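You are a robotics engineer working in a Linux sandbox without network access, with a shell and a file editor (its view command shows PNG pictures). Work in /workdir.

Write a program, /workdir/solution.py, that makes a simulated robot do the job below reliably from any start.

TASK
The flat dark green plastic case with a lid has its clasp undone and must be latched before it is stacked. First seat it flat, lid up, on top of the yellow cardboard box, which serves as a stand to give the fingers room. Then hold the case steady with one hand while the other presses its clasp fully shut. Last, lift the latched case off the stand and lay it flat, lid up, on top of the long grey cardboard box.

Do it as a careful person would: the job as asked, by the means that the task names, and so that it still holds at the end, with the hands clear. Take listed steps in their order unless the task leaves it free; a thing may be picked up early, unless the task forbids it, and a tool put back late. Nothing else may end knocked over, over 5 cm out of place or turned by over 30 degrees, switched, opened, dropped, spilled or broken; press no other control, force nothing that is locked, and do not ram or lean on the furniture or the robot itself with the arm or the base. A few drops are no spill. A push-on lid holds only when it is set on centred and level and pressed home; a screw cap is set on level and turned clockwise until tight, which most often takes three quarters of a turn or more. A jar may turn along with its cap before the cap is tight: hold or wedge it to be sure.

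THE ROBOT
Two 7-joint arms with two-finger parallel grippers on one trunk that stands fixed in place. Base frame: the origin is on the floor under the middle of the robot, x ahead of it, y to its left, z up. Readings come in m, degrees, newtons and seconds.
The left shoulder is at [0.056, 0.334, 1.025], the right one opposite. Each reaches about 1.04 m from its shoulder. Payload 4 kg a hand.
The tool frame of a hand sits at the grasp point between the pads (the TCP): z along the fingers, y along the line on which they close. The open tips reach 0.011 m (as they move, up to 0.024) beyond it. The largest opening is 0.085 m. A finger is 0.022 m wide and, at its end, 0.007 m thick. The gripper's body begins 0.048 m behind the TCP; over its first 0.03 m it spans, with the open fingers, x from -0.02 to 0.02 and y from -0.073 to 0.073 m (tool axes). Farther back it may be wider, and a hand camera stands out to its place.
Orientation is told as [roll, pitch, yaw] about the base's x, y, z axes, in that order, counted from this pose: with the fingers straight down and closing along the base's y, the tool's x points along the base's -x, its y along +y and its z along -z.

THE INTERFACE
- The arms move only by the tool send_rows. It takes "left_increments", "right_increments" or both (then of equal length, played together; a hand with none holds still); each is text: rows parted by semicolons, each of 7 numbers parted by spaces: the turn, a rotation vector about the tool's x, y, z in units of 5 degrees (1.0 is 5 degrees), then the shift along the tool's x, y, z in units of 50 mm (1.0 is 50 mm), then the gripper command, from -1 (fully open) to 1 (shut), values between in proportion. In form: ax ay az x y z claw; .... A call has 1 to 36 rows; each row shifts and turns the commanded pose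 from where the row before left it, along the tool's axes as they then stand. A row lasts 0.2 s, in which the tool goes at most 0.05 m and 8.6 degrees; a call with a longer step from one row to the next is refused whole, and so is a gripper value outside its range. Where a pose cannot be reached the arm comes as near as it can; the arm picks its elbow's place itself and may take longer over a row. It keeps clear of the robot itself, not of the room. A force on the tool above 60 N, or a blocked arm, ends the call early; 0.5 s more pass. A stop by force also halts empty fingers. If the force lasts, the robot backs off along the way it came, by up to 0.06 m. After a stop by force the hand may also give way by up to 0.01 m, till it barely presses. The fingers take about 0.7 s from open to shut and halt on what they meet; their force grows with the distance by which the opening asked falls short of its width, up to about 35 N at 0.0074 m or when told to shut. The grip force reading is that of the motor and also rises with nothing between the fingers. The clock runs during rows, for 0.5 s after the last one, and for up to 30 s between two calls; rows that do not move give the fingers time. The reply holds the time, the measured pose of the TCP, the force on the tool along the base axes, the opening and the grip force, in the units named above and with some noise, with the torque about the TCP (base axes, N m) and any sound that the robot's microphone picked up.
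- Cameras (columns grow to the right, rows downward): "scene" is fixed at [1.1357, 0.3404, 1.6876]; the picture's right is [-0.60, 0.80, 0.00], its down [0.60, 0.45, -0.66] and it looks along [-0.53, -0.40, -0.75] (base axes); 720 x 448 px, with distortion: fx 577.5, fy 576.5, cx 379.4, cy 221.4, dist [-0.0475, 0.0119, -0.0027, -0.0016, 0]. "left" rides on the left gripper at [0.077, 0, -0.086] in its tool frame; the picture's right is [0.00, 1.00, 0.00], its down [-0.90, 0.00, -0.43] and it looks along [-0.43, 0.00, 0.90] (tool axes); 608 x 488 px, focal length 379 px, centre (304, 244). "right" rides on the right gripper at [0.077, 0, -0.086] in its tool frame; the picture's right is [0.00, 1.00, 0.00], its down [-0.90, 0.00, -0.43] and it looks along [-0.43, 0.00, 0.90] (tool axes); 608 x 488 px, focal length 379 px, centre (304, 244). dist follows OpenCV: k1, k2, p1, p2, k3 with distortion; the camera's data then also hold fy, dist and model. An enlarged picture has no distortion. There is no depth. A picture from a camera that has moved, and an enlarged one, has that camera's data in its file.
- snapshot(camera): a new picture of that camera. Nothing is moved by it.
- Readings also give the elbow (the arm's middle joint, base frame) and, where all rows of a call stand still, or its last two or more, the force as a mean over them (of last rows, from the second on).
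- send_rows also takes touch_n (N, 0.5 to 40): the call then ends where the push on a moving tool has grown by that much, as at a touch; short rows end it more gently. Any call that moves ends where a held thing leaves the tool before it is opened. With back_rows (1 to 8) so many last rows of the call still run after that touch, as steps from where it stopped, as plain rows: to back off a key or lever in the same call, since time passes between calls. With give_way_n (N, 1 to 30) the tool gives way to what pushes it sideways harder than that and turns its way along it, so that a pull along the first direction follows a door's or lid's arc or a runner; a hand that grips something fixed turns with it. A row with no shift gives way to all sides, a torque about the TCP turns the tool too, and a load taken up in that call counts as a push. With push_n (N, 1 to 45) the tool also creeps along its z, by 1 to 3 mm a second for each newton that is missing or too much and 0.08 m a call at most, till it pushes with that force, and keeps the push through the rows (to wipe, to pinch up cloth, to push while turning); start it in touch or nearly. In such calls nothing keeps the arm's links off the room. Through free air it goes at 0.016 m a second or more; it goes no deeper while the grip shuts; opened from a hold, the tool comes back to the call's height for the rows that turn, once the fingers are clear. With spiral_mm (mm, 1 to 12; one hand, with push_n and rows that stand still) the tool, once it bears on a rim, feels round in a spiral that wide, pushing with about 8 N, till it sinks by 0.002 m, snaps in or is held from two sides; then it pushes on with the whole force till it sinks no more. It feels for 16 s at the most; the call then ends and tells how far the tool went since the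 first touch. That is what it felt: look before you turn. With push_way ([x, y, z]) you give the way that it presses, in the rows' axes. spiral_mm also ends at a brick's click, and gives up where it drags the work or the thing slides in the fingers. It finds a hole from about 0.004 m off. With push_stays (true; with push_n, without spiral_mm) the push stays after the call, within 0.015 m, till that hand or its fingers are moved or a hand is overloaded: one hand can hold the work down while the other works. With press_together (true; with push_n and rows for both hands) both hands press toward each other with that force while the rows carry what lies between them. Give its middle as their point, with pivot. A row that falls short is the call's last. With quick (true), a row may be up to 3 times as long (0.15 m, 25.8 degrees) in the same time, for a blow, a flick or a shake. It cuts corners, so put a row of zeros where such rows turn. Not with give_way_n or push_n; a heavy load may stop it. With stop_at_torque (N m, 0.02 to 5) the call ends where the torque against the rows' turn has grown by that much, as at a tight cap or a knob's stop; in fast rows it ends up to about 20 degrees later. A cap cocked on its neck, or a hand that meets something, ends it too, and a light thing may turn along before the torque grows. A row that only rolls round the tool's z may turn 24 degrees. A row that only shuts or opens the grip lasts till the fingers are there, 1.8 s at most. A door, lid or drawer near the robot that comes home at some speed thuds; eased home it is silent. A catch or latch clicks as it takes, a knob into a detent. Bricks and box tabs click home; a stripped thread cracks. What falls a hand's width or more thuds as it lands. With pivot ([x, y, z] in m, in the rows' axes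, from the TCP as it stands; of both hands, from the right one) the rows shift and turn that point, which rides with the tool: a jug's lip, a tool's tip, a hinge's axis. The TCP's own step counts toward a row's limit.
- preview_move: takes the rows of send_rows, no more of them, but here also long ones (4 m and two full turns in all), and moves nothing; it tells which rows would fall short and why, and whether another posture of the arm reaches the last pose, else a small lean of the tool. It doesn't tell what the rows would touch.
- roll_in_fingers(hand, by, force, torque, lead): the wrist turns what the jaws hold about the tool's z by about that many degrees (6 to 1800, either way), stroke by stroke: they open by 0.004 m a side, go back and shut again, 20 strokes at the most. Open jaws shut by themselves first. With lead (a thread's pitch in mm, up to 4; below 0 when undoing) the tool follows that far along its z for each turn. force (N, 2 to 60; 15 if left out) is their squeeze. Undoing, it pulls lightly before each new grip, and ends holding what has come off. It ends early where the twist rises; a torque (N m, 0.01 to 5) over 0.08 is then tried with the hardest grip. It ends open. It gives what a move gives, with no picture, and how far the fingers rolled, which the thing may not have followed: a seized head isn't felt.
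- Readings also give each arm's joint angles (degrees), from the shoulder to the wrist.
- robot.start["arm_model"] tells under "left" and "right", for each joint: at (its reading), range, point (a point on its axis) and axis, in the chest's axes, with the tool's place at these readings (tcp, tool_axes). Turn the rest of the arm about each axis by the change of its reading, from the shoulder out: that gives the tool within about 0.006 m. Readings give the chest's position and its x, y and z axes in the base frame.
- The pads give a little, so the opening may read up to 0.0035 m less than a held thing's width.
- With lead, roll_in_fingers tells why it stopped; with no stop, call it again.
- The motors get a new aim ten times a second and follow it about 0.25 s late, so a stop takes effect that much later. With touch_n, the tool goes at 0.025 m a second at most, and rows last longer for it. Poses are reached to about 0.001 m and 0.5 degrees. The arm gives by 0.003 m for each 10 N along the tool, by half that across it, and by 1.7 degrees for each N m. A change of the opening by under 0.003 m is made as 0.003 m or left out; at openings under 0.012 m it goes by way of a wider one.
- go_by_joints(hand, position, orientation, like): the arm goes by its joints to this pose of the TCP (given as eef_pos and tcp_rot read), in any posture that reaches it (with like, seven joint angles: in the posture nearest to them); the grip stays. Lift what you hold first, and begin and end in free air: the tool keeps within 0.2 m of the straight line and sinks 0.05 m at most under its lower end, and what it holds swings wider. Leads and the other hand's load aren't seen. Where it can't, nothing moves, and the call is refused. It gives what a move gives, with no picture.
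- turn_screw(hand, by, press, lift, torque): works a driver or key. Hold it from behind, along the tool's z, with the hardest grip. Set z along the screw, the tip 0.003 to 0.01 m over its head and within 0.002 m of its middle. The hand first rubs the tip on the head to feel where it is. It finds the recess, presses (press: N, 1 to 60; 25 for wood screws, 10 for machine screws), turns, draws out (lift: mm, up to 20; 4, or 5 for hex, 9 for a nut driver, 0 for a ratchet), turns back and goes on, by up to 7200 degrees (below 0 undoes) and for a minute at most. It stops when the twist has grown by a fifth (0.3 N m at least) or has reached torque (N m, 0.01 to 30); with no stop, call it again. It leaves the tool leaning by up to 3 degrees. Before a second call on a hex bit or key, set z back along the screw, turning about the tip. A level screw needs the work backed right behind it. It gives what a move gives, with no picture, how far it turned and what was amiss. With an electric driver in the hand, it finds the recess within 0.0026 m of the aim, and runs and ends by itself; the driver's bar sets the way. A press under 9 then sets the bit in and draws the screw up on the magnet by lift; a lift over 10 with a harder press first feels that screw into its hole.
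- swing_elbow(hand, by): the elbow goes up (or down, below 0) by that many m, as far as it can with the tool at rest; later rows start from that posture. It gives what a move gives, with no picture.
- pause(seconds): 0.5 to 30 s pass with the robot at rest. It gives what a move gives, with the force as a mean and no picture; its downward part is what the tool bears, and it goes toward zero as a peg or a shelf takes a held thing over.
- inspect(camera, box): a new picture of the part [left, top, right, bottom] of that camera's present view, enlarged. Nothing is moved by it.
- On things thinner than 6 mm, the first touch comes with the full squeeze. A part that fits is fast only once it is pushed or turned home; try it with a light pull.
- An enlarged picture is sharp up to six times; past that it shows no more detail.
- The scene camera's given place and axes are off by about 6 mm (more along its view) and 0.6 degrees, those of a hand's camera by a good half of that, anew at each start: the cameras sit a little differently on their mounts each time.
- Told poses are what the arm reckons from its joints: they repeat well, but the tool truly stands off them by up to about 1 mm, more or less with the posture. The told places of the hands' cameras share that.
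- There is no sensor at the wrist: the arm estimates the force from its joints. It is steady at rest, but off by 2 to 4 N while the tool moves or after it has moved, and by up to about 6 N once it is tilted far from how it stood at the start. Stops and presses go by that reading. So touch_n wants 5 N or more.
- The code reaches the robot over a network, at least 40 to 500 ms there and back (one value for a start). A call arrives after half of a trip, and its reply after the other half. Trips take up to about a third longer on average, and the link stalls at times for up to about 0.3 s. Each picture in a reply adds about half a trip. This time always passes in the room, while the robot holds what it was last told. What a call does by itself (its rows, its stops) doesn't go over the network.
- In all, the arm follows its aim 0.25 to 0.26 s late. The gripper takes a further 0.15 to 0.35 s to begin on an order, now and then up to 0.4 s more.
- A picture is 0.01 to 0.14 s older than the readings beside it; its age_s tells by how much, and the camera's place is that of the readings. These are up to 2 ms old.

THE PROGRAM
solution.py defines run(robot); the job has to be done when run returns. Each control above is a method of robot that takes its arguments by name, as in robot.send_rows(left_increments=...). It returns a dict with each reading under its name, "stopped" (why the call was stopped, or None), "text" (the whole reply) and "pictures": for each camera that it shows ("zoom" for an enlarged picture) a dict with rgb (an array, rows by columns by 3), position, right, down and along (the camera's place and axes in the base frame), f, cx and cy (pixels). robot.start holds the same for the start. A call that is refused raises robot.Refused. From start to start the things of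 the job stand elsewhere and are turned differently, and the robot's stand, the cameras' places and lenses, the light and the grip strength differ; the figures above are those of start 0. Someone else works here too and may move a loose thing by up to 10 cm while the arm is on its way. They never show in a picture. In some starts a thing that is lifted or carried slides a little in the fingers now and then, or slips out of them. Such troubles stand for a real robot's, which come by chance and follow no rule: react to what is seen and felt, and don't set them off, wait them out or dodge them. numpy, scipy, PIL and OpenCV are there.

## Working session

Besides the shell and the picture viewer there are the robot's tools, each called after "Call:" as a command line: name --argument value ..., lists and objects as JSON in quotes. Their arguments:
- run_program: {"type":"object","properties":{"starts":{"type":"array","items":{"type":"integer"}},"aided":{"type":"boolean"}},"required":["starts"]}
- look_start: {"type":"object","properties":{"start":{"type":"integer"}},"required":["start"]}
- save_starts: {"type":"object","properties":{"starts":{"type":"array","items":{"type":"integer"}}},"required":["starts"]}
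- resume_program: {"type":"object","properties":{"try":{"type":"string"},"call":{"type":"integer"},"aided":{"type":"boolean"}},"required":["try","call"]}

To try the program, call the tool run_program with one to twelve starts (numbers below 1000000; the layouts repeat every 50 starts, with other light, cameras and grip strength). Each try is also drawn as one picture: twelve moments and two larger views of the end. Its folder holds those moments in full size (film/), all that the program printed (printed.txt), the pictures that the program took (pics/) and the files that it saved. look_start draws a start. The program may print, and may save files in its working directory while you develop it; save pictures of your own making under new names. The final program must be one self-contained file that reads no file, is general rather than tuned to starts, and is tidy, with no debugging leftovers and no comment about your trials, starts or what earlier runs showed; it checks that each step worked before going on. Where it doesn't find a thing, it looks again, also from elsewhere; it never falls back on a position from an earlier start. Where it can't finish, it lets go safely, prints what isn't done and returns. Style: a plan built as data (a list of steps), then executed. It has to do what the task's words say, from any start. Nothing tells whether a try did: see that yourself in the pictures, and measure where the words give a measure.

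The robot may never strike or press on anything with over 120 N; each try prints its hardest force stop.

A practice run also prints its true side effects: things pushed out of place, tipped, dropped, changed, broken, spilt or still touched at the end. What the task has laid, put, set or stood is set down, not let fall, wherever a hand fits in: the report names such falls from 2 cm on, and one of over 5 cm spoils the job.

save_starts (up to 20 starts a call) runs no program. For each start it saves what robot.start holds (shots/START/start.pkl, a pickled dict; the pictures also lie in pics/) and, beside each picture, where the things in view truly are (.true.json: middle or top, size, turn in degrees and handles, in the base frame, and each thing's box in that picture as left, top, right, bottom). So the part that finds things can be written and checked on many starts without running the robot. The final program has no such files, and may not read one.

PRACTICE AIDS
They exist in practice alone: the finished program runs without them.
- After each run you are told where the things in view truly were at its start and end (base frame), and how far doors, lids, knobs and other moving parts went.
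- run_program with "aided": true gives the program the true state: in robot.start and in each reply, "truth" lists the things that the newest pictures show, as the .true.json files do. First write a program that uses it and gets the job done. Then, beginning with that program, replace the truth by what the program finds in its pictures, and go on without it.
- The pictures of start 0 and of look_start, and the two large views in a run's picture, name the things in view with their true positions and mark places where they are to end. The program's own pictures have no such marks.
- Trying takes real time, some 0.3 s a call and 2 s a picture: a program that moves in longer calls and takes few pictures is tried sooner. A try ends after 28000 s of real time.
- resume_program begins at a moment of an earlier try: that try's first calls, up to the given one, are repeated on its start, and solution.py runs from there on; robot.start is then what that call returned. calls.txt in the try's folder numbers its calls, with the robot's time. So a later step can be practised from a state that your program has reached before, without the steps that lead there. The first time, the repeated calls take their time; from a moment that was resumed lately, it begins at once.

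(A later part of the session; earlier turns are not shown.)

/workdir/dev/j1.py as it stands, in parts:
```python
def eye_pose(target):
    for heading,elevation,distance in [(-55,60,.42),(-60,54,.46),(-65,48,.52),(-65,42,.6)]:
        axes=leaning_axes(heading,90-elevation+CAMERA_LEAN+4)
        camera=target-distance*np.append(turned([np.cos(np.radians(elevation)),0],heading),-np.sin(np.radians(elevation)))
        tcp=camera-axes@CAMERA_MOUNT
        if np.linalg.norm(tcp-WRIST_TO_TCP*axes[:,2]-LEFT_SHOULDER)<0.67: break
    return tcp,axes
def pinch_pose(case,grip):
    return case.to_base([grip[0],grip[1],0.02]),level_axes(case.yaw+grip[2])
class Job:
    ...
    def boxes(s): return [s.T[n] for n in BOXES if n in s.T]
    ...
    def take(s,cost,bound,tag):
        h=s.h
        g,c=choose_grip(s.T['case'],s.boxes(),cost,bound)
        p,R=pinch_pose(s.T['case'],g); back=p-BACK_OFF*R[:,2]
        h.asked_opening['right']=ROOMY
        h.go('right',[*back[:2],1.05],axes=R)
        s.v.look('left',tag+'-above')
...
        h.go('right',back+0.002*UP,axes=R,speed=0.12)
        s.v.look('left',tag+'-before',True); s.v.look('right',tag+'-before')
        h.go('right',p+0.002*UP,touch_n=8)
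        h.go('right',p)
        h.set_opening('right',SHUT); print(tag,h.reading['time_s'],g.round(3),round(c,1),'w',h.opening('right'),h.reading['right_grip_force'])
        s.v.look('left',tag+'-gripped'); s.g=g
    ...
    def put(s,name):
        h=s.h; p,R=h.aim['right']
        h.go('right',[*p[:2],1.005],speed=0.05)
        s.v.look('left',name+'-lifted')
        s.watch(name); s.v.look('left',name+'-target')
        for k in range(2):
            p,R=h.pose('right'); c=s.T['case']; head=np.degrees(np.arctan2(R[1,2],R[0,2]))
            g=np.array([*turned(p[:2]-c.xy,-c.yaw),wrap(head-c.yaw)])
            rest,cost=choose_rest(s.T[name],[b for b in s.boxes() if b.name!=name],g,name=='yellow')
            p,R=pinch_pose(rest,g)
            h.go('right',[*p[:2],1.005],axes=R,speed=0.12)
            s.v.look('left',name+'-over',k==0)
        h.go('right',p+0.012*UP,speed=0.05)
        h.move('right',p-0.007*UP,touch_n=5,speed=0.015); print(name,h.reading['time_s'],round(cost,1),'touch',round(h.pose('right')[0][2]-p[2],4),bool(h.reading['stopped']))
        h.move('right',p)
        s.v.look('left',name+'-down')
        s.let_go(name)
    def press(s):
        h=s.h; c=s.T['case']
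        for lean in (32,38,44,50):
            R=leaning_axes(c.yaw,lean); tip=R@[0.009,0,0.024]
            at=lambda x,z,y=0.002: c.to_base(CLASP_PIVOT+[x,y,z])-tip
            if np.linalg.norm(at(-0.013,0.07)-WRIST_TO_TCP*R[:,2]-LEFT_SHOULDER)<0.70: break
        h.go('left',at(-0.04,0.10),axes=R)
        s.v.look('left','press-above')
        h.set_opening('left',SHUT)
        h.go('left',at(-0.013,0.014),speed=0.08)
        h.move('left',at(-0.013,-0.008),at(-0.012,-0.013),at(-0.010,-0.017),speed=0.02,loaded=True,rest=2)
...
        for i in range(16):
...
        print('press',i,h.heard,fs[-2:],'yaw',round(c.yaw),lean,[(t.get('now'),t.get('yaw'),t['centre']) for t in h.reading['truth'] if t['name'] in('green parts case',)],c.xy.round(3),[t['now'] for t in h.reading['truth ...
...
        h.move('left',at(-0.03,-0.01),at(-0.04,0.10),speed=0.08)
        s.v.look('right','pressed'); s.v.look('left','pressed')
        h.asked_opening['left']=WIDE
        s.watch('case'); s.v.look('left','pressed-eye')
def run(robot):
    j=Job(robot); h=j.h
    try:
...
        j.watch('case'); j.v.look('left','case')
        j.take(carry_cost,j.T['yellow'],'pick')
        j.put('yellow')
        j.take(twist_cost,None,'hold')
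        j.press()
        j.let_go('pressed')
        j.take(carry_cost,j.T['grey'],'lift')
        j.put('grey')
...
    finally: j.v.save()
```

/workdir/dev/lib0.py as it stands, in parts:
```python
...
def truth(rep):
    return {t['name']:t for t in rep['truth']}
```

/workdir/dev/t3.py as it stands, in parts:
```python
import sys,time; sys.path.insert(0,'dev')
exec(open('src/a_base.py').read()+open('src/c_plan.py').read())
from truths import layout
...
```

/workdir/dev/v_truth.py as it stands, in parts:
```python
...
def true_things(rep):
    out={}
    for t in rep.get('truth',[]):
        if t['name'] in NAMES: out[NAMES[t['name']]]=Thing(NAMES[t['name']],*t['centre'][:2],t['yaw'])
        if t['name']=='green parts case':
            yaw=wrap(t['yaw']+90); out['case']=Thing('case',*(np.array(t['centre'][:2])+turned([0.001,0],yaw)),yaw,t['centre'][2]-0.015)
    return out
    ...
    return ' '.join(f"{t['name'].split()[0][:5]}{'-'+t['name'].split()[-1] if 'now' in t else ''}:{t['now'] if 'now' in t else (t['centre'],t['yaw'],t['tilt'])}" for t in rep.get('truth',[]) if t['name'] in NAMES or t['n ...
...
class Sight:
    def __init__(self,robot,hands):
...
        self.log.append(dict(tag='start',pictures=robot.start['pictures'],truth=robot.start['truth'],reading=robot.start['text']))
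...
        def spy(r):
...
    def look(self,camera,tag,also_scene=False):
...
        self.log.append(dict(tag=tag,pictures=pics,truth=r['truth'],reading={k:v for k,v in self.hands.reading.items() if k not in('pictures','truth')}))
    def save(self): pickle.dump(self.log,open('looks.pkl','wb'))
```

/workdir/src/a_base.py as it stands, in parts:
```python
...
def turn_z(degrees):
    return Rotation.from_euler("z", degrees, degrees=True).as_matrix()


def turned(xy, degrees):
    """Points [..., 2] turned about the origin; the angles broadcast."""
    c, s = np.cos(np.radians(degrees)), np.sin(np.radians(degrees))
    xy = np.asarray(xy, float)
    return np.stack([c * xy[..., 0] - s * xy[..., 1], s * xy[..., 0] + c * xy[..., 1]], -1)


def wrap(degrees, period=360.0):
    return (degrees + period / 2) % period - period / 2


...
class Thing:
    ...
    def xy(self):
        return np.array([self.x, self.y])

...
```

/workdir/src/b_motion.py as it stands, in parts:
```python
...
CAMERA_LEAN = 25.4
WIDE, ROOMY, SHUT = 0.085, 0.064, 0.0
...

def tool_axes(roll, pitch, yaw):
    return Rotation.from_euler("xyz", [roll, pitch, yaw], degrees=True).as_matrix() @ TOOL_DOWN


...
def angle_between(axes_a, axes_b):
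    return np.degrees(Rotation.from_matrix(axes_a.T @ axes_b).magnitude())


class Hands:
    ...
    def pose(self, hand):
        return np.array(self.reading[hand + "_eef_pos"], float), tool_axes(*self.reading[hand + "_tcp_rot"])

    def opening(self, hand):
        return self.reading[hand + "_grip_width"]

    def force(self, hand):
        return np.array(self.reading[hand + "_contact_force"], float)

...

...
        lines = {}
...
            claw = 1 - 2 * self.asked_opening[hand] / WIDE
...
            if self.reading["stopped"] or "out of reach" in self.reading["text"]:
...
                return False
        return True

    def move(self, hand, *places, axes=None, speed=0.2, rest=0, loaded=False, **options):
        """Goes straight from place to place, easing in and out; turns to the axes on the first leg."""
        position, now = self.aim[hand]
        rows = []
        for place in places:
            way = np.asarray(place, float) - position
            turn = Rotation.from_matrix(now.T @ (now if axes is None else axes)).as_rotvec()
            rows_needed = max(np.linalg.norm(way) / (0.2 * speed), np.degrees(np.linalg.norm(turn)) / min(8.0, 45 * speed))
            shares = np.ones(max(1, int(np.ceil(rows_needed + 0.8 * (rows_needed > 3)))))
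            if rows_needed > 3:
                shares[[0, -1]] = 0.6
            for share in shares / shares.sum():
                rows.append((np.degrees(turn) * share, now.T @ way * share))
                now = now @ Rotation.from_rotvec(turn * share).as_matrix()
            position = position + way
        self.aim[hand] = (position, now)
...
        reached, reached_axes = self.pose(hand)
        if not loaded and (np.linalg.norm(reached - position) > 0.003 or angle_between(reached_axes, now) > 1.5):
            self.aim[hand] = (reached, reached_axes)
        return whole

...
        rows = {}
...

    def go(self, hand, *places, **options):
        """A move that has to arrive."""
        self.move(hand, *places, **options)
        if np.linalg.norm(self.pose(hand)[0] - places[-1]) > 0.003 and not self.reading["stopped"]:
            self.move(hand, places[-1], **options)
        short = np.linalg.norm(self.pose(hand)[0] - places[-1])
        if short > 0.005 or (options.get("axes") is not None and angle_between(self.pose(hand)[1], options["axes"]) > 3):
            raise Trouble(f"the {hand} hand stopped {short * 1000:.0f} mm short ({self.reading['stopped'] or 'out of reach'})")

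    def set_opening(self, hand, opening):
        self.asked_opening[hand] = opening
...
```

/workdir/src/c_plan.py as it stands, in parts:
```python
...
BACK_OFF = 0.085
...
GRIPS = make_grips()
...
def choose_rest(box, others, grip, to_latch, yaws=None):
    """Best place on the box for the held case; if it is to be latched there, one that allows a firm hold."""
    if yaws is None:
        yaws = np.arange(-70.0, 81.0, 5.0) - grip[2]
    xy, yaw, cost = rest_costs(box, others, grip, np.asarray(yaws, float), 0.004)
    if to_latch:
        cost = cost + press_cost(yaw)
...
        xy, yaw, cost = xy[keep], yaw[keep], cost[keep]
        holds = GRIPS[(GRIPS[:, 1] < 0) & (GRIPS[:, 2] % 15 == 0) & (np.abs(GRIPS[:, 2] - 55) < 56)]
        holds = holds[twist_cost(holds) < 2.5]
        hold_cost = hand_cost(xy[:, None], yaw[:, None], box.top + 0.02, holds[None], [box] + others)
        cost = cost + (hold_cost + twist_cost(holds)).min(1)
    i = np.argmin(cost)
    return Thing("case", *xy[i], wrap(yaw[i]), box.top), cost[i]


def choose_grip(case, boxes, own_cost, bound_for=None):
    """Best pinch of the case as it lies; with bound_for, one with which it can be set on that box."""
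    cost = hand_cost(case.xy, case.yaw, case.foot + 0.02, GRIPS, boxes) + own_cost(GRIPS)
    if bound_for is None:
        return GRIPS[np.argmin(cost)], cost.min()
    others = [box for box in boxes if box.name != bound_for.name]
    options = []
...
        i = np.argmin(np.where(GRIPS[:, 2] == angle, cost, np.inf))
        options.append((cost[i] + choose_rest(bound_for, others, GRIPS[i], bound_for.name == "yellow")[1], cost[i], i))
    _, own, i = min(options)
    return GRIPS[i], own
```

```bash
cd /workdir; python3 - <<'EOF'
s=open('src/c_plan.py').read()
s=s.replace("keep = np.argsort(cost)[:1500]","keep = np.argsort(cost)[:600]")
s=s.replace("for angle in np.unique(GRIPS[cost < cost.min() + 6, 2]):","for angle in np.unique(GRIPS[cost < cost.min() + 3, 2]):")
open('src/c_plan.py','w').write(s)

s=open('src/b_motion.py').read()
old=s[s.index("    def send(self, hand, rows"):s.index("    def go(self")]
new='''    def send(self, rows, **options):
        """Plays each hand's rows of (turn in degrees, shift in m), in its tool's axes. True if none was cut short."""
        lines = {}
        for hand, steps in rows.items():
            claw = 1 - 2 * self.asked_opening[hand] / WIDE
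            lines[hand] = [" ".join(f"{v:.5f}" for v in (*turn / 5, *shift / 0.05, claw)) for turn, shift in steps]
        for first in range(0, max(map(len, lines.values())), 36):
            texts = {hand + "_increments": "; ".join(text[first:first + 36]) for hand, text in lines.items()}
            self.note(self.robot.send_rows(**texts, **options))
            if self.reading["stopped"] or "out of reach" in self.reading["text"]:
                self.aim.update({hand: self.pose(hand) for hand in rows})
                return False
        return True

    def move(self, hand, *places, axes=None, speed=0.2, rest=0, loaded=False, **options):
        """Goes straight from place to place, easing in and out; turns to the axes on the first leg."""
        position, now = self.aim[hand]
        rows = []
        for place in places:
            way = np.asarray(place, float) - position
            turn = Rotation.from_matrix(now.T @ (now if axes is None else axes)).as_rotvec()
            rows_needed = max(np.linalg.norm(way) / (0.2 * speed), np.degrees(np.linalg.norm(turn)) / min(8.0, 45 * speed))
            shares = np.ones(max(1, int(np.ceil(rows_needed + 0.8 * (rows_needed > 3)))))
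            if rows_needed > 3:
                shares[[0, -1]] = 0.6
            for share in shares / shares.sum():
                rows.append((np.degrees(turn) * share, now.T @ way * share))
                now = now @ Rotation.from_rotvec(turn * share).as_matrix()
            position = position + way
        self.aim[hand] = (position, now)
        whole = self.send({hand: rows + [STILL] * rest}, **options)
        reached, reached_axes = self.pose(hand)
        if not loaded and (np.linalg.norm(reached - position) > 0.003 or angle_between(reached_axes, now) > 1.5):
            self.aim[hand] = (reached, reached_axes)
        return whole

    def shift_both(self, left, right, count=1):
        """Shifts both hands at once, in so many rows, and lets them settle."""
        rows = {}
        for hand, way in (("left", left), ("right", right)):
            position, axes = self.aim[hand]
            self.aim[hand] = (position + way, axes)
            rows[hand] = [(np.zeros(3), axes.T @ way / count)] * count + [STILL] * 2
        return self.send(rows)

'''
s=s.replace(old,new).replace("self.send(hand, [(np.zeros(3), np.zeros(3))] * 2)","self.send({hand: [STILL] * 2})")
s=s.replace("WIDE, ROOMY, SHUT = 0.085, 0.064, 0.0","WIDE, ROOMY, SHUT = 0.085, 0.064, 0.0\nSTILL = (np.zeros(3), np.zeros(3))")
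open('src/b_motion.py','w').write(s)

s=open('dev/v_truth.py').read()
old=s[s.index("class Sight"):]
new='''def state(rep):
    return {t['name']:(np.array(t['centre']),t['yaw'],t['tilt']) for t in rep.get('truth',[]) if 'yaw' in t}
class Sight:
    def __init__(self,robot,hands):
        self.robot=robot; self.hands=hands; self.things=true_things(robot.start); self.log=[]; self.state=state(robot.start); self.rel=None
        self.log.append(dict(tag='start',pictures=robot.start['pictures'],truth=robot.start['truth'],reading=robot.start['text']))
        note=hands.note
        def spy(r):
            note(r); self.changes(r,'call')
            if r['right_elbow'][2]<1.02: print('  LOW ELBOW',r['time_s'],r['right_elbow'])
            if r['stopped'] and 'as much as was asked' not in r['stopped']: print('  STOP',r['time_s'],r['stopped'][:110])
            hd=[l for l in r['text'].splitlines() if l.startswith('heard') and 'click' not in l]
            if hd: print('  ',r['time_s'],hd)
        hands.note=spy
    def changes(self,r,tag):
        h=self.hands; held=h.asked_opening['right']==SHUT
        for n,(c,yaw,tilt) in state(r).items():
            o=self.state.get(n); 
            if n=='green parts case' and held:
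                p,R=h.pose('right'); head=np.degrees(np.arctan2(R[1,2],R[0,2])); rel=np.r_[turned((c-p)[:2],-head)*1e3,(c-p)[2]*1e3,wrap(yaw+90-head),tilt].round(0)
                if self.rel is not None and np.abs(rel-self.rel).max()>2: print('  SLID',h.reading['time_s'],self.rel,'->',rel,h.opening('right')); self.rel=rel
                if self.rel is None: self.rel=rel
                self.state[n]=(c,yaw,tilt); continue
            if n=='green parts case': self.rel=None
            if o is None: self.state[n]=(c,yaw,tilt)
            elif np.abs(c-o[0]).max()>0.0025 or abs(wrap(yaw-o[1]))>2:
                print('  MOVED',h.reading['time_s'],n,o[0],o[1],'->',c,yaw,tilt,'R',h.pose('right')[0],'L',h.pose('left')[0]); self.state[n]=(c,yaw,tilt)
    def look(self,camera,tag,also_scene=False):
        r=self.robot.snapshot(camera=camera); pics=dict(r['pictures']); truth={t['name']:t for t in r['truth']}
        if also_scene: r2=self.robot.snapshot(camera='scene'); pics.update(r2['pictures']); truth.update({t['name']:t for t in r2['truth']})
        r['truth']=list(truth.values())
        self.things.update(true_things(r)); self.changes(r,tag)
        self.log.append(dict(tag=tag,pictures=pics,truth=r['truth'],reading={k:v for k,v in self.hands.reading.items() if k not in('pictures','truth')}))
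    def save(self): pickle.dump(self.log,open('looks.pkl','wb'))
'''
open('dev/v_truth.py','w').write(s.replace(old,new))

s=open('dev/j1.py').read()
s=s.replace("; print(tag,'grip',g,c)","")
s=s.replace("""        s.v.look('left',tag+'-above')
        p,R=pinch_pose(s.T['case'],g); back=p-BACK_OFF*R[:,2]
""","""        s.v.look('left',tag+'-above')
        if np.linalg.norm(pinch_pose(s.T['case'],g)[0]-p)>0.005: g,c=choose_grip(s.T['case'],s.boxes(),cost,bound)
        p,R=pinch_pose(s.T['case'],g); back=p-BACK_OFF*R[:,2]; h.go('right',[*back[:2],1.05],axes=R)
""")
s=s.replace("print('  width',h.opening('right'),h.reading['right_grip_force'],h.reading['right_joint angles'])","print(tag,h.reading['time_s'],g.round(3),round(c,1),'w',h.opening('right'),h.reading['right_grip_force'])")
s=s.replace("; print('rest',rest,cost,g.round(3))","")
s=s.replace("print('  touch',h.pose('right')[0][2]-p[2],h.reading['stopped'],h.force('right'))","print(name,h.reading['time_s'],round(cost,1),'touch',round(h.pose('right')[0][2]-p[2],4),bool(h.reading['stopped']))")
old=s[s.index("        F0=h.force('left')"):s.index("        h.move('left',at(-0.03,-0.01)")]
new='''        F0=h.force('left'); way=turn_z(c.yaw)@[0.002,-0.001,0]; h.heard=''; fs=[]
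        for i in range(16):
            h.shift_both(way+[0,0,0],-way); fs.append((turn_z(-c.yaw)@(F0-h.force('left'))).round(0))
            if 'click' in h.heard or fs[-1][0]>22: break
        print('press',i,h.heard,fs[-2:],'yaw',round(c.yaw),lean,[(t.get('now'),t.get('yaw'),t['centre']) for t in h.reading['truth'] if t['name'] in('green parts case',)],c.xy.round(3),[t['now'] for t in h.reading['truth'] if t['name']=='green case clasp'])
        h.shift_both(-way*(i+1),way*(i+1),4)
'''
s=s.replace(old,new)
s=s.replace("""        h.move('right',[0.53,-0.35,1.2],axes=tool_axes(0,-20,0)); j.v.look('right','survey')
        p,R=eye_pose(np.array([0.72,0.12,0.93])); h.move('left',p,axes=R); j.v.look('left','survey')
""","""        p,R=eye_pose(np.array([0.72,0.05,0.93])); h.move('left',p,axes=R); j.v.look('left','survey')
""")
s=s.replace("EXTRA=6\n","").replace("    finally: j.v.save()","    except Trouble as t: print('TROUBLE',t); j.v.look('left','trouble',True)\n    finally: j.v.save()")
open('dev/j1.py','w').write(s)
EOF
cat src/a_base.py src/b_motion.py src/c_plan.py dev/v_truth.py dev/j1.py > solution.py; python3 -c "import solution"
```

```text
(no output)
```

Call:
run_program --starts '[0,1,2,3,4,5,6,7]' --aided true

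```text
start 0: the program ran to its end; ended at 155 s after 94 calls; force stops 0; side effects: none; picture: runs/012_start0/film.png
truly, at the start (base frame, m): green parts case middle [0.769, 0.215, 0.93], turned -90.0 degrees; chipboard screw box middle [0.794, -0.027, 0.89], turned 16.0 degrees; green case clasp middle [0.705, 0.215, 0.949], turned to 70.0 degrees (shut 0.0, open 80.0); wire wool box middle [0.821, -0.394, 0.891], turned -98.0 degrees; coach bolt box middle [0.73, 0.235, 0.887], turned -90.0 degrees; green case lid middle [0.77, 0.215, 0.95], turned to -0.0 degrees (shut 0.0, open 170.0)
truly, at the end (base frame, m): green parts case middle [0.817, -0.394, 0.937], turned 137.0 degrees; chipboard screw box middle [0.794, -0.027, 0.89], turned 16.0 degrees; green case clasp middle [0.855, -0.353, 0.947], turned to -0.0 degrees (shut 0.0, open 80.0); wire wool box middle [0.821, -0.394, 0.891], turned -98.0 degrees; green case lid middle [0.816, -0.395, 0.957], turned to -0.0 degrees (shut 0.0, open 170.0); cross screwdriver middle [0.925, -0.33, 0.875], turned 98.0 degrees; hammer middle [0.948, -0.04, 0.876], turned -93.0 degrees; sanding block middle [0.965, -0.525, 0.875], turned -114.0 degrees; steel parts dish middle [1.05, -0.3, 0.881], turned -90.0 degrees; spent battery tub middle [0.81, -0.69, 0.895], turned -90.0 degrees
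truly, parts that move: green case clasp turns from 0 (shut) to 80 (open) degrees: 70 at the start, 0 to 70 on the way, -0 at the end; green case lid turns from 0 (shut) to 170 (open) degrees: -0 at the start, -0 to -0 on the way, -0 at the end; bracket bolt turns from 0 (shut) to 200 (open) degrees: 0 at the start, 0 to 0 on the way, 0 at the end; started nail slides from 0 (shut) to 24 (open) mm: 0 at the start, 0 to 0 on the way, 0 at the end; left workbench drawer slides from 0 (shut) to 544 (open) mm: 0 at the start, 0 to 0 on the way, 0 at the end; started screw turns from 0 (shut) to 1656 (open) degrees: 0 at the start, 0 to 0 on the way, 0 at the end; ultrasonic bath power button slides from 0 (shut) to 2 (open) mm: -0 at the start, -0 to -0 on the way, -0 at the end; ultrasonic bath timer knob turns from 0 (shut) to 270 (open) degrees: 0 at the start, 0 to 0 on the way, 0 at the end
pick 31.2 [-0.032 -0.072 15.   ] 0.9 w 0.04 34.3
yellow 50.3 0.5 touch -0.0001 True
hold 76.8 [ 3.6e-02 -6.3e-02  9.0e+01] 0.0 w 0.04 33.9
press 4 heard: click [array([ 7., -2.,  2.]), array([ 7., -3.,  2.])] yaw -40 32 [(None, -131.0, [0.77, -0.045, 0.935])] [ 0.771 -0.048] [0.6]
lift 126.1 [ 3.60e-02 -6.60e-02  9.75e+01] 0.2 w 0.04 34.0
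grey 146.0 0.0 touch -0.0004 True

start 1: the program ran to its end; ended at 124 s after 95 calls; force stops 0; side effects: none; picture: runs/012_start1/film.png
truly, at the start (base frame, m): green parts case middle [0.769, 0.215, 0.93], turned -90.0 degrees; chipboard screw box middle [0.784, -0.122, 0.89], turned 89.0 degrees; green case clasp middle [0.705, 0.215, 0.949], turned to 70.0 degrees (shut 0.0, open 80.0); wire wool box middle [0.682, -0.495, 0.891], turned -80.0 degrees; green case lid middle [0.77, 0.215, 0.95], turned to -0.0 degrees (shut 0.0, open 170.0); coach bolt box middle [0.73, 0.235, 0.887], turned -90.0 degrees
truly, at the end (base frame, m): green parts case middle [0.678, -0.495, 0.937], turned -153.0 degrees; chipboard screw box middle [0.784, -0.122, 0.89], turned 89.0 degrees; green case clasp middle [0.653, -0.446, 0.947], turned to -0.0 degrees (shut 0.0, open 80.0); wire wool box middle [0.682, -0.495, 0.891], turned -80.0 degrees; green case lid middle [0.678, -0.496, 0.957], turned to -0.0 degrees (shut 0.0, open 170.0); spent battery tub middle [0.81, -0.69, 0.895], turned -90.0 degrees
truly, parts that move: green case clasp turns from 0 (shut) to 80 (open) degrees: 70 at the start, 0 to 70 on the way, -0 at the end; green case lid turns from 0 (shut) to 170 (open) degrees: -0 at the start, -0 to -0 on the way, -0 at the end; bracket bolt turns from 0 (shut) to 200 (open) degrees: 0 at the start, 0 to 0 on the way, 0 at the end; started nail slides from 0 (shut) to 24 (open) mm: 0 at the start, 0 to 0 on the way, 0 at the end; left workbench drawer slides from 0 (shut) to 544 (open) mm: 0 at the start, 0 to 0 on the way, 0 at the end; started screw turns from 0 (shut) to 1656 (open) degrees: 0 at the start, 0 to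 0 on the way, 0 at the end; ultrasonic bath power button slides from 0 (shut) to 2 (open) mm: -0 at the start, -0 to -0 on the way, -0 at the end; ultrasonic bath timer knob turns from 0 (shut) to 270 (open) degrees: 0 at the start, 0 to 0 on the way, 0 at the end
pick 27.6 [-0.032 -0.072 15.   ] 0.9 w 0.04 37.3
yellow 43.4 0.5 touch -0.0009 True
hold 62.9 [ 3.2e-02 -6.6e-02  7.5e+01] 0.1 w 0.04 37.6
press 5 heard: click [array([12., -4., -0.]), array([ 8., -4.,  0.])] yaw -45 32 [(None, -137.0, [0.775, -0.153, 0.935])] [ 0.776 -0.154] [0.2]
lift 103.6 [-3.60e-02 -6.60e-02  8.25e+01] 0.2 w 0.04 37.4
grey 117.4 0.0 touch -0.0002 True

start 2: the program ran to its end; ended at 54 s after 37 calls; force stops 0; side effects: none; picture: runs/012_start2/film.png
truly, at the start (base frame, m): green parts case middle [0.719, 0.165, 0.93], turned -90.0 degrees; chipboard screw box middle [0.696, -0.075, 0.89], turned -129.0 degrees; green case clasp middle [0.655, 0.165, 0.949], turned to 70.0 degrees (shut 0.0, open 80.0); wire wool box middle [0.709, -0.409, 0.891], turned -115.0 degrees; green case lid middle [0.72, 0.165, 0.95], turned to -0.0 degrees (shut 0.0, open 170.0); coach bolt box middle [0.68, 0.185, 0.887], turned -90.0 degrees
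truly, at the end (base frame, m): green parts case middle [0.676, -0.098, 0.935], turned -140.0 degrees; chipboard screw box middle [0.696, -0.075, 0.89], turned -129.0 degrees; green case clasp middle [0.635, -0.049, 0.954], turned to 70.0 degrees (shut 0.0, open 80.0); wire wool box middle [0.709, -0.409, 0.891], turned -115.0 degrees; green case lid middle [0.676, -0.099, 0.955], turned to -0.0 degrees (shut 0.0, open 170.0); coach bolt box middle [0.68, 0.185, 0.887], turned -90.0 degrees; hammer middle [0.898, -0.09, 0.876], turned -93.0 degrees; wire brush middle [0.856, 0.27, 0.88], turned -88.0 degrees; cross screwdriver middle [0.875, -0.38, 0.875], turned 98.0 degrees
truly, parts that move: green case clasp turns from 0 (shut) to 80 (open) degrees: 70 at the start, 70 to 70 on the way, 70 at the end; green case lid turns from 0 (shut) to 170 (open) degrees: -0 at the start, -0 to -0 on the way, -0 at the end; bracket bolt turns from 0 (shut) to 200 (open) degrees: 0 at the start, 0 to 0 on the way, 0 at the end; started nail slides from 0 (shut) to 24 (open) mm: 0 at the start, 0 to 0 on the way, 0 at the end; left workbench drawer slides from 0 (shut) to 544 (open) mm: 0 at the start, 0 to 0 on the way, 0 at the end; started screw turns from 0 (shut) to 1656 (open) degrees: 0 at the start, 0 to 0 on the way, 0 at the end
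  MOVED 6.4 big nut [0.65  0.48  0.864] -50.0 -> [0.742 0.505 0.864] -70.0 0 R [ 0.4401 -0.1334  1.1297] L [0.6192 0.3078 1.1831]
  MOVED 24.3 big nut [0.742 0.505 0.864] -70.0 -> [0.76  0.485 0.864] -90.0 0 R [0.6885 0.0929 0.9368] L [0.6192 0.3079 1.1832]
pick 27.3 [-0.032 -0.072 15.   ] 0.9 w 0.0402 22.7
  MOVED 29.7 big nut [0.76  0.485 0.864] -90.0 -> [0.742 0.505 0.864] -70.0 0 R [0.6877 0.0932 1.0039] L [0.6193 0.308  1.1831]
  MOVED 32.7 big nut [0.742 0.505 0.864] -70.0 -> [0.76  0.485 0.864] -90.0 0 R [0.6883 0.0929 1.0049] L [0.5955 0.0689 1.1833]
yellow 42.8 0.5 touch -0.0002 True
TROUBLE the right hand stopped 83 mm short (out of reach)

start 3: the program ran to its end; ended at 155 s after 94 calls; force stops 0; side effects: none; picture: runs/012_start3/film.png
truly, at the start (base frame, m): green parts case middle [0.719, 0.215, 0.93], turned -90.0 degrees; chipboard screw box middle [0.709, -0.112, 0.89], turned 151.0 degrees; green case clasp middle [0.655, 0.215, 0.949], turned to 70.0 degrees (shut 0.0, open 80.0); wire wool box middle [0.699, -0.393, 0.891], turned 18.0 degrees; coach bolt box middle [0.68, 0.235, 0.887], turned -90.0 degrees; green case lid middle [0.72, 0.215, 0.95], turned to -0.0 degrees (shut 0.0, open 170.0)
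truly, at the end (base frame, m): green parts case middle [0.701, -0.399, 0.937], turned -118.0 degrees; chipboard screw box middle [0.709, -0.112, 0.89], turned 151.0 degrees; green case clasp middle [0.652, -0.373, 0.947], turned to -0.0 degrees (shut 0.0, open 80.0); wire wool box middle [0.699, -0.393, 0.891], turned 18.0 degrees; green case lid middle [0.702, -0.399, 0.957], turned to -0.0 degrees (shut 0.0, open 170.0); spent battery tub middle [0.76, -0.69, 0.895], turned -90.0 degrees; sanding block middle [0.915, -0.525, 0.875], turned -114.0 degrees; cross screwdriver middle [0.875, -0.33, 0.875], turned 98.0 degrees; paint brush middle [0.94, -0.7, 0.868], turned 13.0 degrees; hammer middle [0.898, -0.04, 0.876], turned -93.0 degrees
truly, parts that move: green case clasp turns from 0 (shut) to 80 (open) degrees: 70 at the start, -0 to 70 on the way, -0 at the end; green case lid turns from 0 (shut) to 170 (open) degrees: -0 at the start, -0 to -0 on the way, -0 at the end; bracket bolt turns from 0 (shut) to 200 (open) degrees: 0 at the start, 0 to 0 on the way, 0 at the end; started nail slides from 0 (shut) to 24 (open) mm: 0 at the start, 0 to 0 on the way, 0 at the end; ultrasonic bath power button slides from 0 (shut) to 2 (open) mm: -0 at the start, -0 to -0 on the way, -0 at the end; started screw turns from 0 (shut) to 1656 (open) degrees: 0 at the start, 0 to 0 on the way, 0 at the end; parts scale tare button slides from 0 (shut) to 2 (open) mm: -0 at the start, -0 to -0 on the way, -0 at the end
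  MOVED 23.4 long bolt [0.747 0.618 0.865] -138.0 -> [0.798 0.567 0.865] -98.0 3 R [0.6064 0.1212 0.9365] L [0.6195 0.3581 1.1838]
  MOVED 29.3 big nut [0.742 0.555 0.864] -70.0 -> [0.76  0.535 0.864] -90.0 0 R [0.688  0.1433 0.9373] L [0.6195 0.3581 1.1838]
  MOVED 29.3 long bolt [0.798 0.567 0.865] -98.0 -> [0.692 0.581 0.865] 20.0 3 R [0.688  0.1433 0.9373] L [0.6195 0.3581 1.1838]
pick 32.2 [-0.032 -0.072 15.   ] 0.9 w 0.04 30.9
  MOVED 35.4 big nut [0.76  0.535 0.864] -90.0 -> [0.742 0.555 0.864] -70.0 0 R [0.688  0.1439 1.0047] L [0.6195 0.3581 1.1837]
  MOVED 38.7 big nut [0.742 0.555 0.864] -70.0 -> [0.76  0.535 0.864] -90.0 0 R [0.6879 0.1435 1.0043] L [0.6085 0.0309 1.1833]
yellow 51.6 0.2 touch -0.0006 True
hold 80.3 [ 3.6e-02 -6.3e-02  9.0e+01] 0.0 w 0.04 31.0
press 4 heard: click [array([ 6., -4.,  1.]), array([ 8., -5.,  2.])] yaw -45 32 [(None, -136.0, [0.696, -0.115, 0.935])] [ 0.696 -0.119] [-0.0]
lift 128.4 [ 3.20e-02 -6.30e-02  8.25e+01] 0.3 w 0.04 30.8
grey 146.2 0.0 touch -0.0002 True

start 4: the program ran to its end; ended at 53 s after 37 calls; force stops 0; side effects: none; picture: runs/012_start4/film.png
truly, at the start (base frame, m): green parts case middle [0.719, 0.215, 0.93], turned -90.0 degrees; chipboard screw box middle [0.648, -0.138, 0.89], turned -155.0 degrees; green case clasp middle [0.655, 0.215, 0.949], turned to 70.0 degrees (shut 0.0, open 80.0); wire wool box middle [0.712, -0.373, 0.891], turned -132.0 degrees; green case lid middle [0.72, 0.215, 0.95], turned to -0.0 degrees (shut 0.0, open 170.0); coach bolt box middle [0.68, 0.235, 0.887], turned -90.0 degrees
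truly, at the end (base frame, m): green parts case middle [0.627, -0.16, 0.935], turned -122.0 degrees; chipboard screw box middle [0.648, -0.138, 0.89], turned -155.0 degrees; green case clasp middle [0.574, -0.126, 0.954], turned to 70.0 degrees (shut 0.0, open 80.0); wire wool box middle [0.712, -0.373, 0.891], turned -132.0 degrees; green case lid middle [0.628, -0.16, 0.955], turned to -0.0 degrees (shut 0.0, open 170.0); coach bolt box middle [0.68, 0.235, 0.887], turned -90.0 degrees; hammer middle [0.898, -0.04, 0.876], turned -93.0 degrees; cross screwdriver middle [0.875, -0.33, 0.875], turned 98.0 degrees
truly, parts that move: green case clasp turns from 0 (shut) to 80 (open) degrees: 70 at the start, 70 to 70 on the way, 70 at the end; green case lid turns from 0 (shut) to 170 (open) degrees: -0 at the start, -0 to -0 on the way, -0 at the end; bracket bolt turns from 0 (shut) to 200 (open) degrees: 0 at the start, 0 to 0 on the way, 0 at the end; started nail slides from 0 (shut) to 24 (open) mm: 0 at the start, 0 to 0 on the way, 0 at the end; left workbench drawer slides from 0 (shut) to 544 (open) mm: 0 at the start, 0 to 0 on the way, 0 at the end; started screw turns from 0 (shut) to 1656 (open) degrees: 0 at the start, 0 to 0 on the way, 0 at the end; ultrasonic bath power button slides from 0 (shut) to 2 (open) mm: -0 at the start, -0 to -0 on the way, -0 at the end; ultrasonic bath timer knob turns from 0 (shut) to 270 (open) degrees: 0 at the start, 0 to 0 on the way, 0 at the end
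pick 27.6 [-0.032 -0.072  7.5  ] 1.1 w 0.04 29.3
yellow 43.2 0.5 touch -0.0004 True
TROUBLE the right hand stopped 128 mm short (out of reach)

start 5: the program ran to its end; ended at 110 s after 86 calls; force stops 0; side effects: green case is still touched; green case lid is still touched; picture: runs/012_start5/film.png
truly, at the start (base frame, m): green parts case middle [0.719, 0.265, 0.93], turned -90.0 degrees; chipboard screw box middle [0.709, -0.058, 0.89], turned 4.0 degrees; green case clasp middle [0.655, 0.265, 0.949], turned to 70.0 degrees (shut 0.0, open 80.0); wire wool box middle [0.7, -0.212, 0.891], turned 0.0 degrees; green case lid middle [0.72, 0.265, 0.95], turned to -0.0 degrees (shut 0.0, open 170.0); coach bolt box middle [0.68, 0.285, 0.887], turned -90.0 degrees
truly, at the end (base frame, m): green parts case middle [0.691, -0.112, 0.999], turned -119.0 degrees; chipboard screw box middle [0.709, -0.058, 0.89], turned 4.0 degrees; green case clasp middle [0.643, -0.086, 1.009], turned to -0.0 degrees (shut 0.0, open 80.0); wire wool box middle [0.7, -0.212, 0.891], turned 0.0 degrees; green case lid middle [0.693, -0.113, 1.019], turned to -0.0 degrees (shut 0.0, open 170.0); hammer middle [0.898, 0.01, 0.876], turned -93.0 degrees; cross screwdriver middle [0.875, -0.28, 0.875], turned 98.0 degrees; started screw middle [1.0, -0.04, 0.902], turned to 0.0 degrees (shut 0.0, open 1656.0); steel parts dish middle [1.0, -0.25, 0.881], turned -90.0 degrees; pine batten middle [1.005, 0.02, 0.882], turned -95.0 degrees
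truly, parts that move: green case clasp turns from 0 (shut) to 80 (open) degrees: 70 at the start, -0 to 70 on the way, -0 at the end; green case lid turns from 0 (shut) to 170 (open) degrees: -0 at the start, -0 to -0 on the way, -0 at the end; bracket bolt turns from 0 (shut) to 200 (open) degrees: 0 at the start, 0 to 0 on the way, 0 at the end; started nail slides from 0 (shut) to 24 (open) mm: 0 at the start, 0 to 0 on the way, 0 at the end; left workbench drawer slides from 0 (shut) to 544 (open) mm: 0 at the start, 0 to 0 on the way, 0 at the end; started screw turns from 0 (shut) to 1656 (open) degrees: 0 at the start, 0 to 0 on the way, 0 at the end; ultrasonic bath power button slides from 0 (shut) to 2 (open) mm: -0 at the start, -0 to -0 on the way, -0 at the end; ultrasonic bath timer knob turns from 0 (shut) to 270 (open) degrees: 0 at the start, 0 to 0 on the way, 0 at the end
pick 27.1 [-0.032 -0.072 15.   ] 0.9 w 0.04 34.5
  LOW ELBOW 36.0 [0.062, 0.0619, 0.8699]
  LOW ELBOW 37.6 [0.0621, 0.062, 0.871]
  LOW ELBOW 39.7 [0.0482, 0.055, 0.855]
  LOW ELBOW 41.8 [0.0471, 0.0511, 0.8469]
yellow 41.8 1.4 touch -0.0007 True
  LOW ELBOW 42.5 [0.047, 0.0518, 0.8472]
  LOW ELBOW 44.0 [0.047, 0.0518, 0.8472]
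hold 60.9 [-0.036 -0.057 15.   ] 0.8 w 0.04 34.9
press 6 heard: click [array([12., -5.,  1.]), array([13., -7., -0.])] yaw -51 32 [(None, -143.0, [0.672, -0.059, 0.935])] [ 0.673 -0.061] [-0.0]
lift 102.2 [-3.6e-02 -6.6e-02  4.5e+01] 0.2 w 0.04 34.5
TROUBLE the right hand stopped 147 mm short (out of reach)

start 6: the program ran to its end; ended at 137 s after 96 calls; force stops 0; side effects: none; picture: runs/012_start6/film.png
truly, at the start (base frame, m): green parts case middle [0.719, 0.265, 0.93], turned -90.0 degrees; chipboard screw box middle [0.681, -0.03, 0.89], turned -112.0 degrees; green case clasp middle [0.655, 0.265, 0.949], turned to 70.0 degrees (shut 0.0, open 80.0); wire wool box middle [0.668, -0.349, 0.891], turned -56.0 degrees; green case lid middle [0.72, 0.265, 0.95], turned to -0.0 degrees (shut 0.0, open 170.0); coach bolt box middle [0.68, 0.285, 0.887], turned -90.0 degrees
truly, at the end (base frame, m): green parts case middle [0.661, -0.353, 0.937], turned -153.0 degrees; chipboard screw box middle [0.681, -0.03, 0.89], turned -112.0 degrees; green case clasp middle [0.636, -0.304, 0.947], turned to -0.0 degrees (shut 0.0, open 80.0); wire wool box middle [0.668, -0.349, 0.891], turned -56.0 degrees; green case lid middle [0.661, -0.354, 0.957], turned to -0.0 degrees (shut 0.0, open 170.0); spent battery tub middle [0.76, -0.64, 0.895], turned -90.0 degrees; cross screwdriver middle [0.875, -0.28, 0.875], turned 98.0 degrees; sanding block middle [0.915, -0.475, 0.875], turned -114.0 degrees
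truly, parts that move: green case clasp turns from 0 (shut) to 80 (open) degrees: 70 at the start, -0 to 70 on the way, -0 at the end; green case lid turns from 0 (shut) to 170 (open) degrees: -0 at the start, -0 to -0 on the way, -0 at the end; bracket bolt turns from 0 (shut) to 200 (open) degrees: 0 at the start, 0 to 0 on the way, 0 at the end; started nail slides from 0 (shut) to 24 (open) mm: 0 at the start, 0 to 0 on the way, 0 at the end; left workbench drawer slides from 0 (shut) to 544 (open) mm: 0 at the start, 0 to 0 on the way, 0 at the end; started screw turns from 0 (shut) to 1656 (open) degrees: 0 at the start, 0 to 0 on the way, 0 at the end; ultrasonic bath power button slides from 0 (shut) to 2 (open) mm: -0 at the start, -0 to -0 on the way, -0 at the end; ultrasonic bath timer knob turns from 0 (shut) to 270 (open) degrees: 0 at the start, 0 to 0 on the way, 0 at the end
pick 27.9 [-0.032 -0.072 15.   ] 0.9 w 0.04 34.5
  LOW ELBOW 37.2 [0.029, 0.0669, 0.8881]
  LOW ELBOW 39.1 [0.0321, 0.0678, 0.889]
  LOW ELBOW 41.2 [0.03, 0.0499, 0.8461]
  LOW ELBOW 43.4 [0.024, 0.0489, 0.845]
yellow 43.4 0.7 touch -0.0003 True
  LOW ELBOW 44.2 [0.0249, 0.0508, 0.85]
  LOW ELBOW 45.7 [0.024, 0.052, 0.8519]
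  LOW ELBOW 63.0 [0.265, -0.692, 0.9622]
  LOW ELBOW 64.0 [0.265, -0.692, 0.963]
  LOW ELBOW 65.8 [0.2279, -0.6761, 0.854]
  LOW ELBOW 70.3 [0.3048, -0.6211, 0.8441]
  LOW ELBOW 71.1 [0.3042, -0.6209, 0.8421]
  LOW ELBOW 73.2 [0.3042, -0.6209, 0.8421]
hold 73.2 [ 3.2e-02 -6.0e-02  9.0e+01] 0.1 w 0.04 34.7
  LOW ELBOW 75.2 [0.304, -0.62, 0.842]
  LOW ELBOW 77.3 [0.304, -0.62, 0.842]
  LOW ELBOW 79.3 [0.3041, -0.62, 0.8409]
  LOW ELBOW 83.3 [0.3039, -0.62, 0.8419]
  LOW ELBOW 84.5 [0.3052, -0.619, 0.8414]
  LOW ELBOW 85.7 [0.305, -0.6179, 0.839]
  LOW ELBOW 86.9 [0.3059, -0.616, 0.8371]
  LOW ELBOW 88.1 [0.3058, -0.6148, 0.837]
  LOW ELBOW 89.3 [0.3069, -0.614, 0.8359]
  LOW ELBOW 90.5 [0.307, -0.6132, 0.8349]
press 5 heard: click [array([10., -8.,  1.]), array([11., -8.,  0.])] yaw -45 32 [(None, -136.0, [0.67, -0.061, 0.935])] [ 0.668 -0.065] [-0.0]
  LOW ELBOW 93.1 [0.3038, -0.6201, 0.842]
  LOW ELBOW 95.7 [0.3038, -0.6201, 0.842]
  LOW ELBOW 98.0 [0.3038, -0.6201, 0.842]
  LOW ELBOW 99.8 [0.3038, -0.6201, 0.842]
  LOW ELBOW 102.0 [0.2281, -0.6751, 0.8509]
  LOW ELBOW 104.0 [0.2652, -0.6921, 0.961]
  LOW ELBOW 106.4 [0.2428, -0.708, 1.001]
  LOW ELBOW 107.3 [0.2429, -0.7078, 0.9999]
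  LOW ELBOW 109.2 [0.2209, -0.6981, 0.9002]
  LOW ELBOW 113.6 [0.3, -0.6381, 0.8691]
  LOW ELBOW 114.4 [0.2989, -0.639, 0.867]
  LOW ELBOW 116.5 [0.2991, -0.6382, 0.8663]
lift 116.5 [ 1.20e-02 -6.90e-02  9.75e+01] 0.2 w 0.04 34.6
  LOW ELBOW 119.0 [0.32, -0.6459, 0.926]
  LOW ELBOW 121.4 [0.3199, -0.646, 0.9249]
  LOW ELBOW 124.9 [0.0909, -0.7491, 1.0039]
  LOW ELBOW 126.0 [0.0911, -0.749, 1.0059]
  LOW ELBOW 128.0 [0.0892, -0.745, 0.9599]
  LOW ELBOW 130.2 [0.0869, -0.743, 0.9461]
grey 130.2 0.0 touch -0.0005 True
  LOW ELBOW 131.1 [0.088, -0.743, 0.9499]
  LOW ELBOW 132.6 [0.088, -0.7441, 0.952]
  LOW ELBOW 134.8 [0.0011, -0.7471, 1.011]

start 7: the program ran to its end; ended at 58 s after 37 calls; force stops 0; side effects: none; picture: runs/012_start7/film.png
truly, at the start (base frame, m): green parts case middle [0.769, 0.215, 0.93], turned -90.0 degrees; chipboard screw box middle [0.719, 0.029, 0.89], turned 151.0 degrees; green case clasp middle [0.705, 0.215, 0.949], turned to 70.0 degrees (shut 0.0, open 80.0); wire wool box middle [0.704, -0.254, 0.891], turned 136.0 degrees
truly, at the end (base frame, m): green parts case middle [0.706, 0.023, 0.935], turned -125.0 degrees; chipboard screw box middle [0.719, 0.029, 0.89], turned 151.0 degrees; green case clasp middle [0.654, 0.059, 0.954], turned to 70.0 degrees (shut 0.0, open 80.0); wire wool box middle [0.704, -0.254, 0.891], turned 136.0 degrees; green case lid middle [0.707, 0.022, 0.955], turned to -0.0 degrees (shut 0.0, open 170.0); coach bolt box middle [0.73, 0.235, 0.887], turned -90.0 degrees; hammer middle [0.948, -0.04, 0.876], turned -93.0 degrees; wire brush middle [0.906, 0.32, 0.88], turned -88.0 degrees; cross screwdriver middle [0.925, -0.33, 0.875], turned 98.0 degrees
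truly, parts that move: green case clasp turns from 0 (shut) to 80 (open) degrees: 70 at the start, 70 to 70 on the way, 70 at the end; green case lid turns from 0 (shut) to 170 (open) degrees: -0 at the start, -0 to -0 on the way, -0 at the end; bracket bolt turns from 0 (shut) to 200 (open) degrees: 0 at the start, 0 to 0 on the way, 0 at the end; left workbench drawer slides from 0 (shut) to 544 (open) mm: 0 at the start, 0 to 0 on the way, 0 at the end; started nail slides from 0 (shut) to 24 (open) mm: 0 at the start, 0 to 0 on the way, 0 at the end; started screw turns from 0 (shut) to 1656 (open) degrees: 0 at the start, 0 to 0 on the way, 0 at the end
  MOVED 18.7 long bolt [0.797 0.618 0.865] -138.0 -> [0.848 0.567 0.865] -98.0 3 R [0.6529 0.1426 0.9371] L [0.6698 0.3585 1.1833]
  MOVED 24.5 big nut [0.792 0.555 0.864] -70.0 -> [0.81  0.535 0.864] -90.0 0 R [0.7378 0.1424 0.9372] L [0.6698 0.3585 1.1832]
pick 27.4 [-0.032 -0.072  0.   ] 2.1 w 0.04 42.1
  MOVED 30.3 big nut [0.81  0.535 0.864] -90.0 -> [0.792 0.555 0.864] -70.0 0 R [0.7381 0.1426 1.0055] L [0.6698 0.3585 1.1832]
  MOVED 30.3 long bolt [0.848 0.567 0.865] -98.0 -> [0.742 0.581 0.865] 20.0 3 R [0.7381 0.1426 1.0055] L [0.6698 0.3585 1.1832]
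  MOVED 32.9 big nut [0.792 0.555 0.864] -70.0 -> [0.81  0.535 0.864] -90.0 0 R [0.7381 0.1425 1.0054] L [0.6183 0.1719 1.1837]
yellow 44.8 0.3 touch -0.0005 True
TROUBLE the right hand stopped 33 mm short (out of reach)
```

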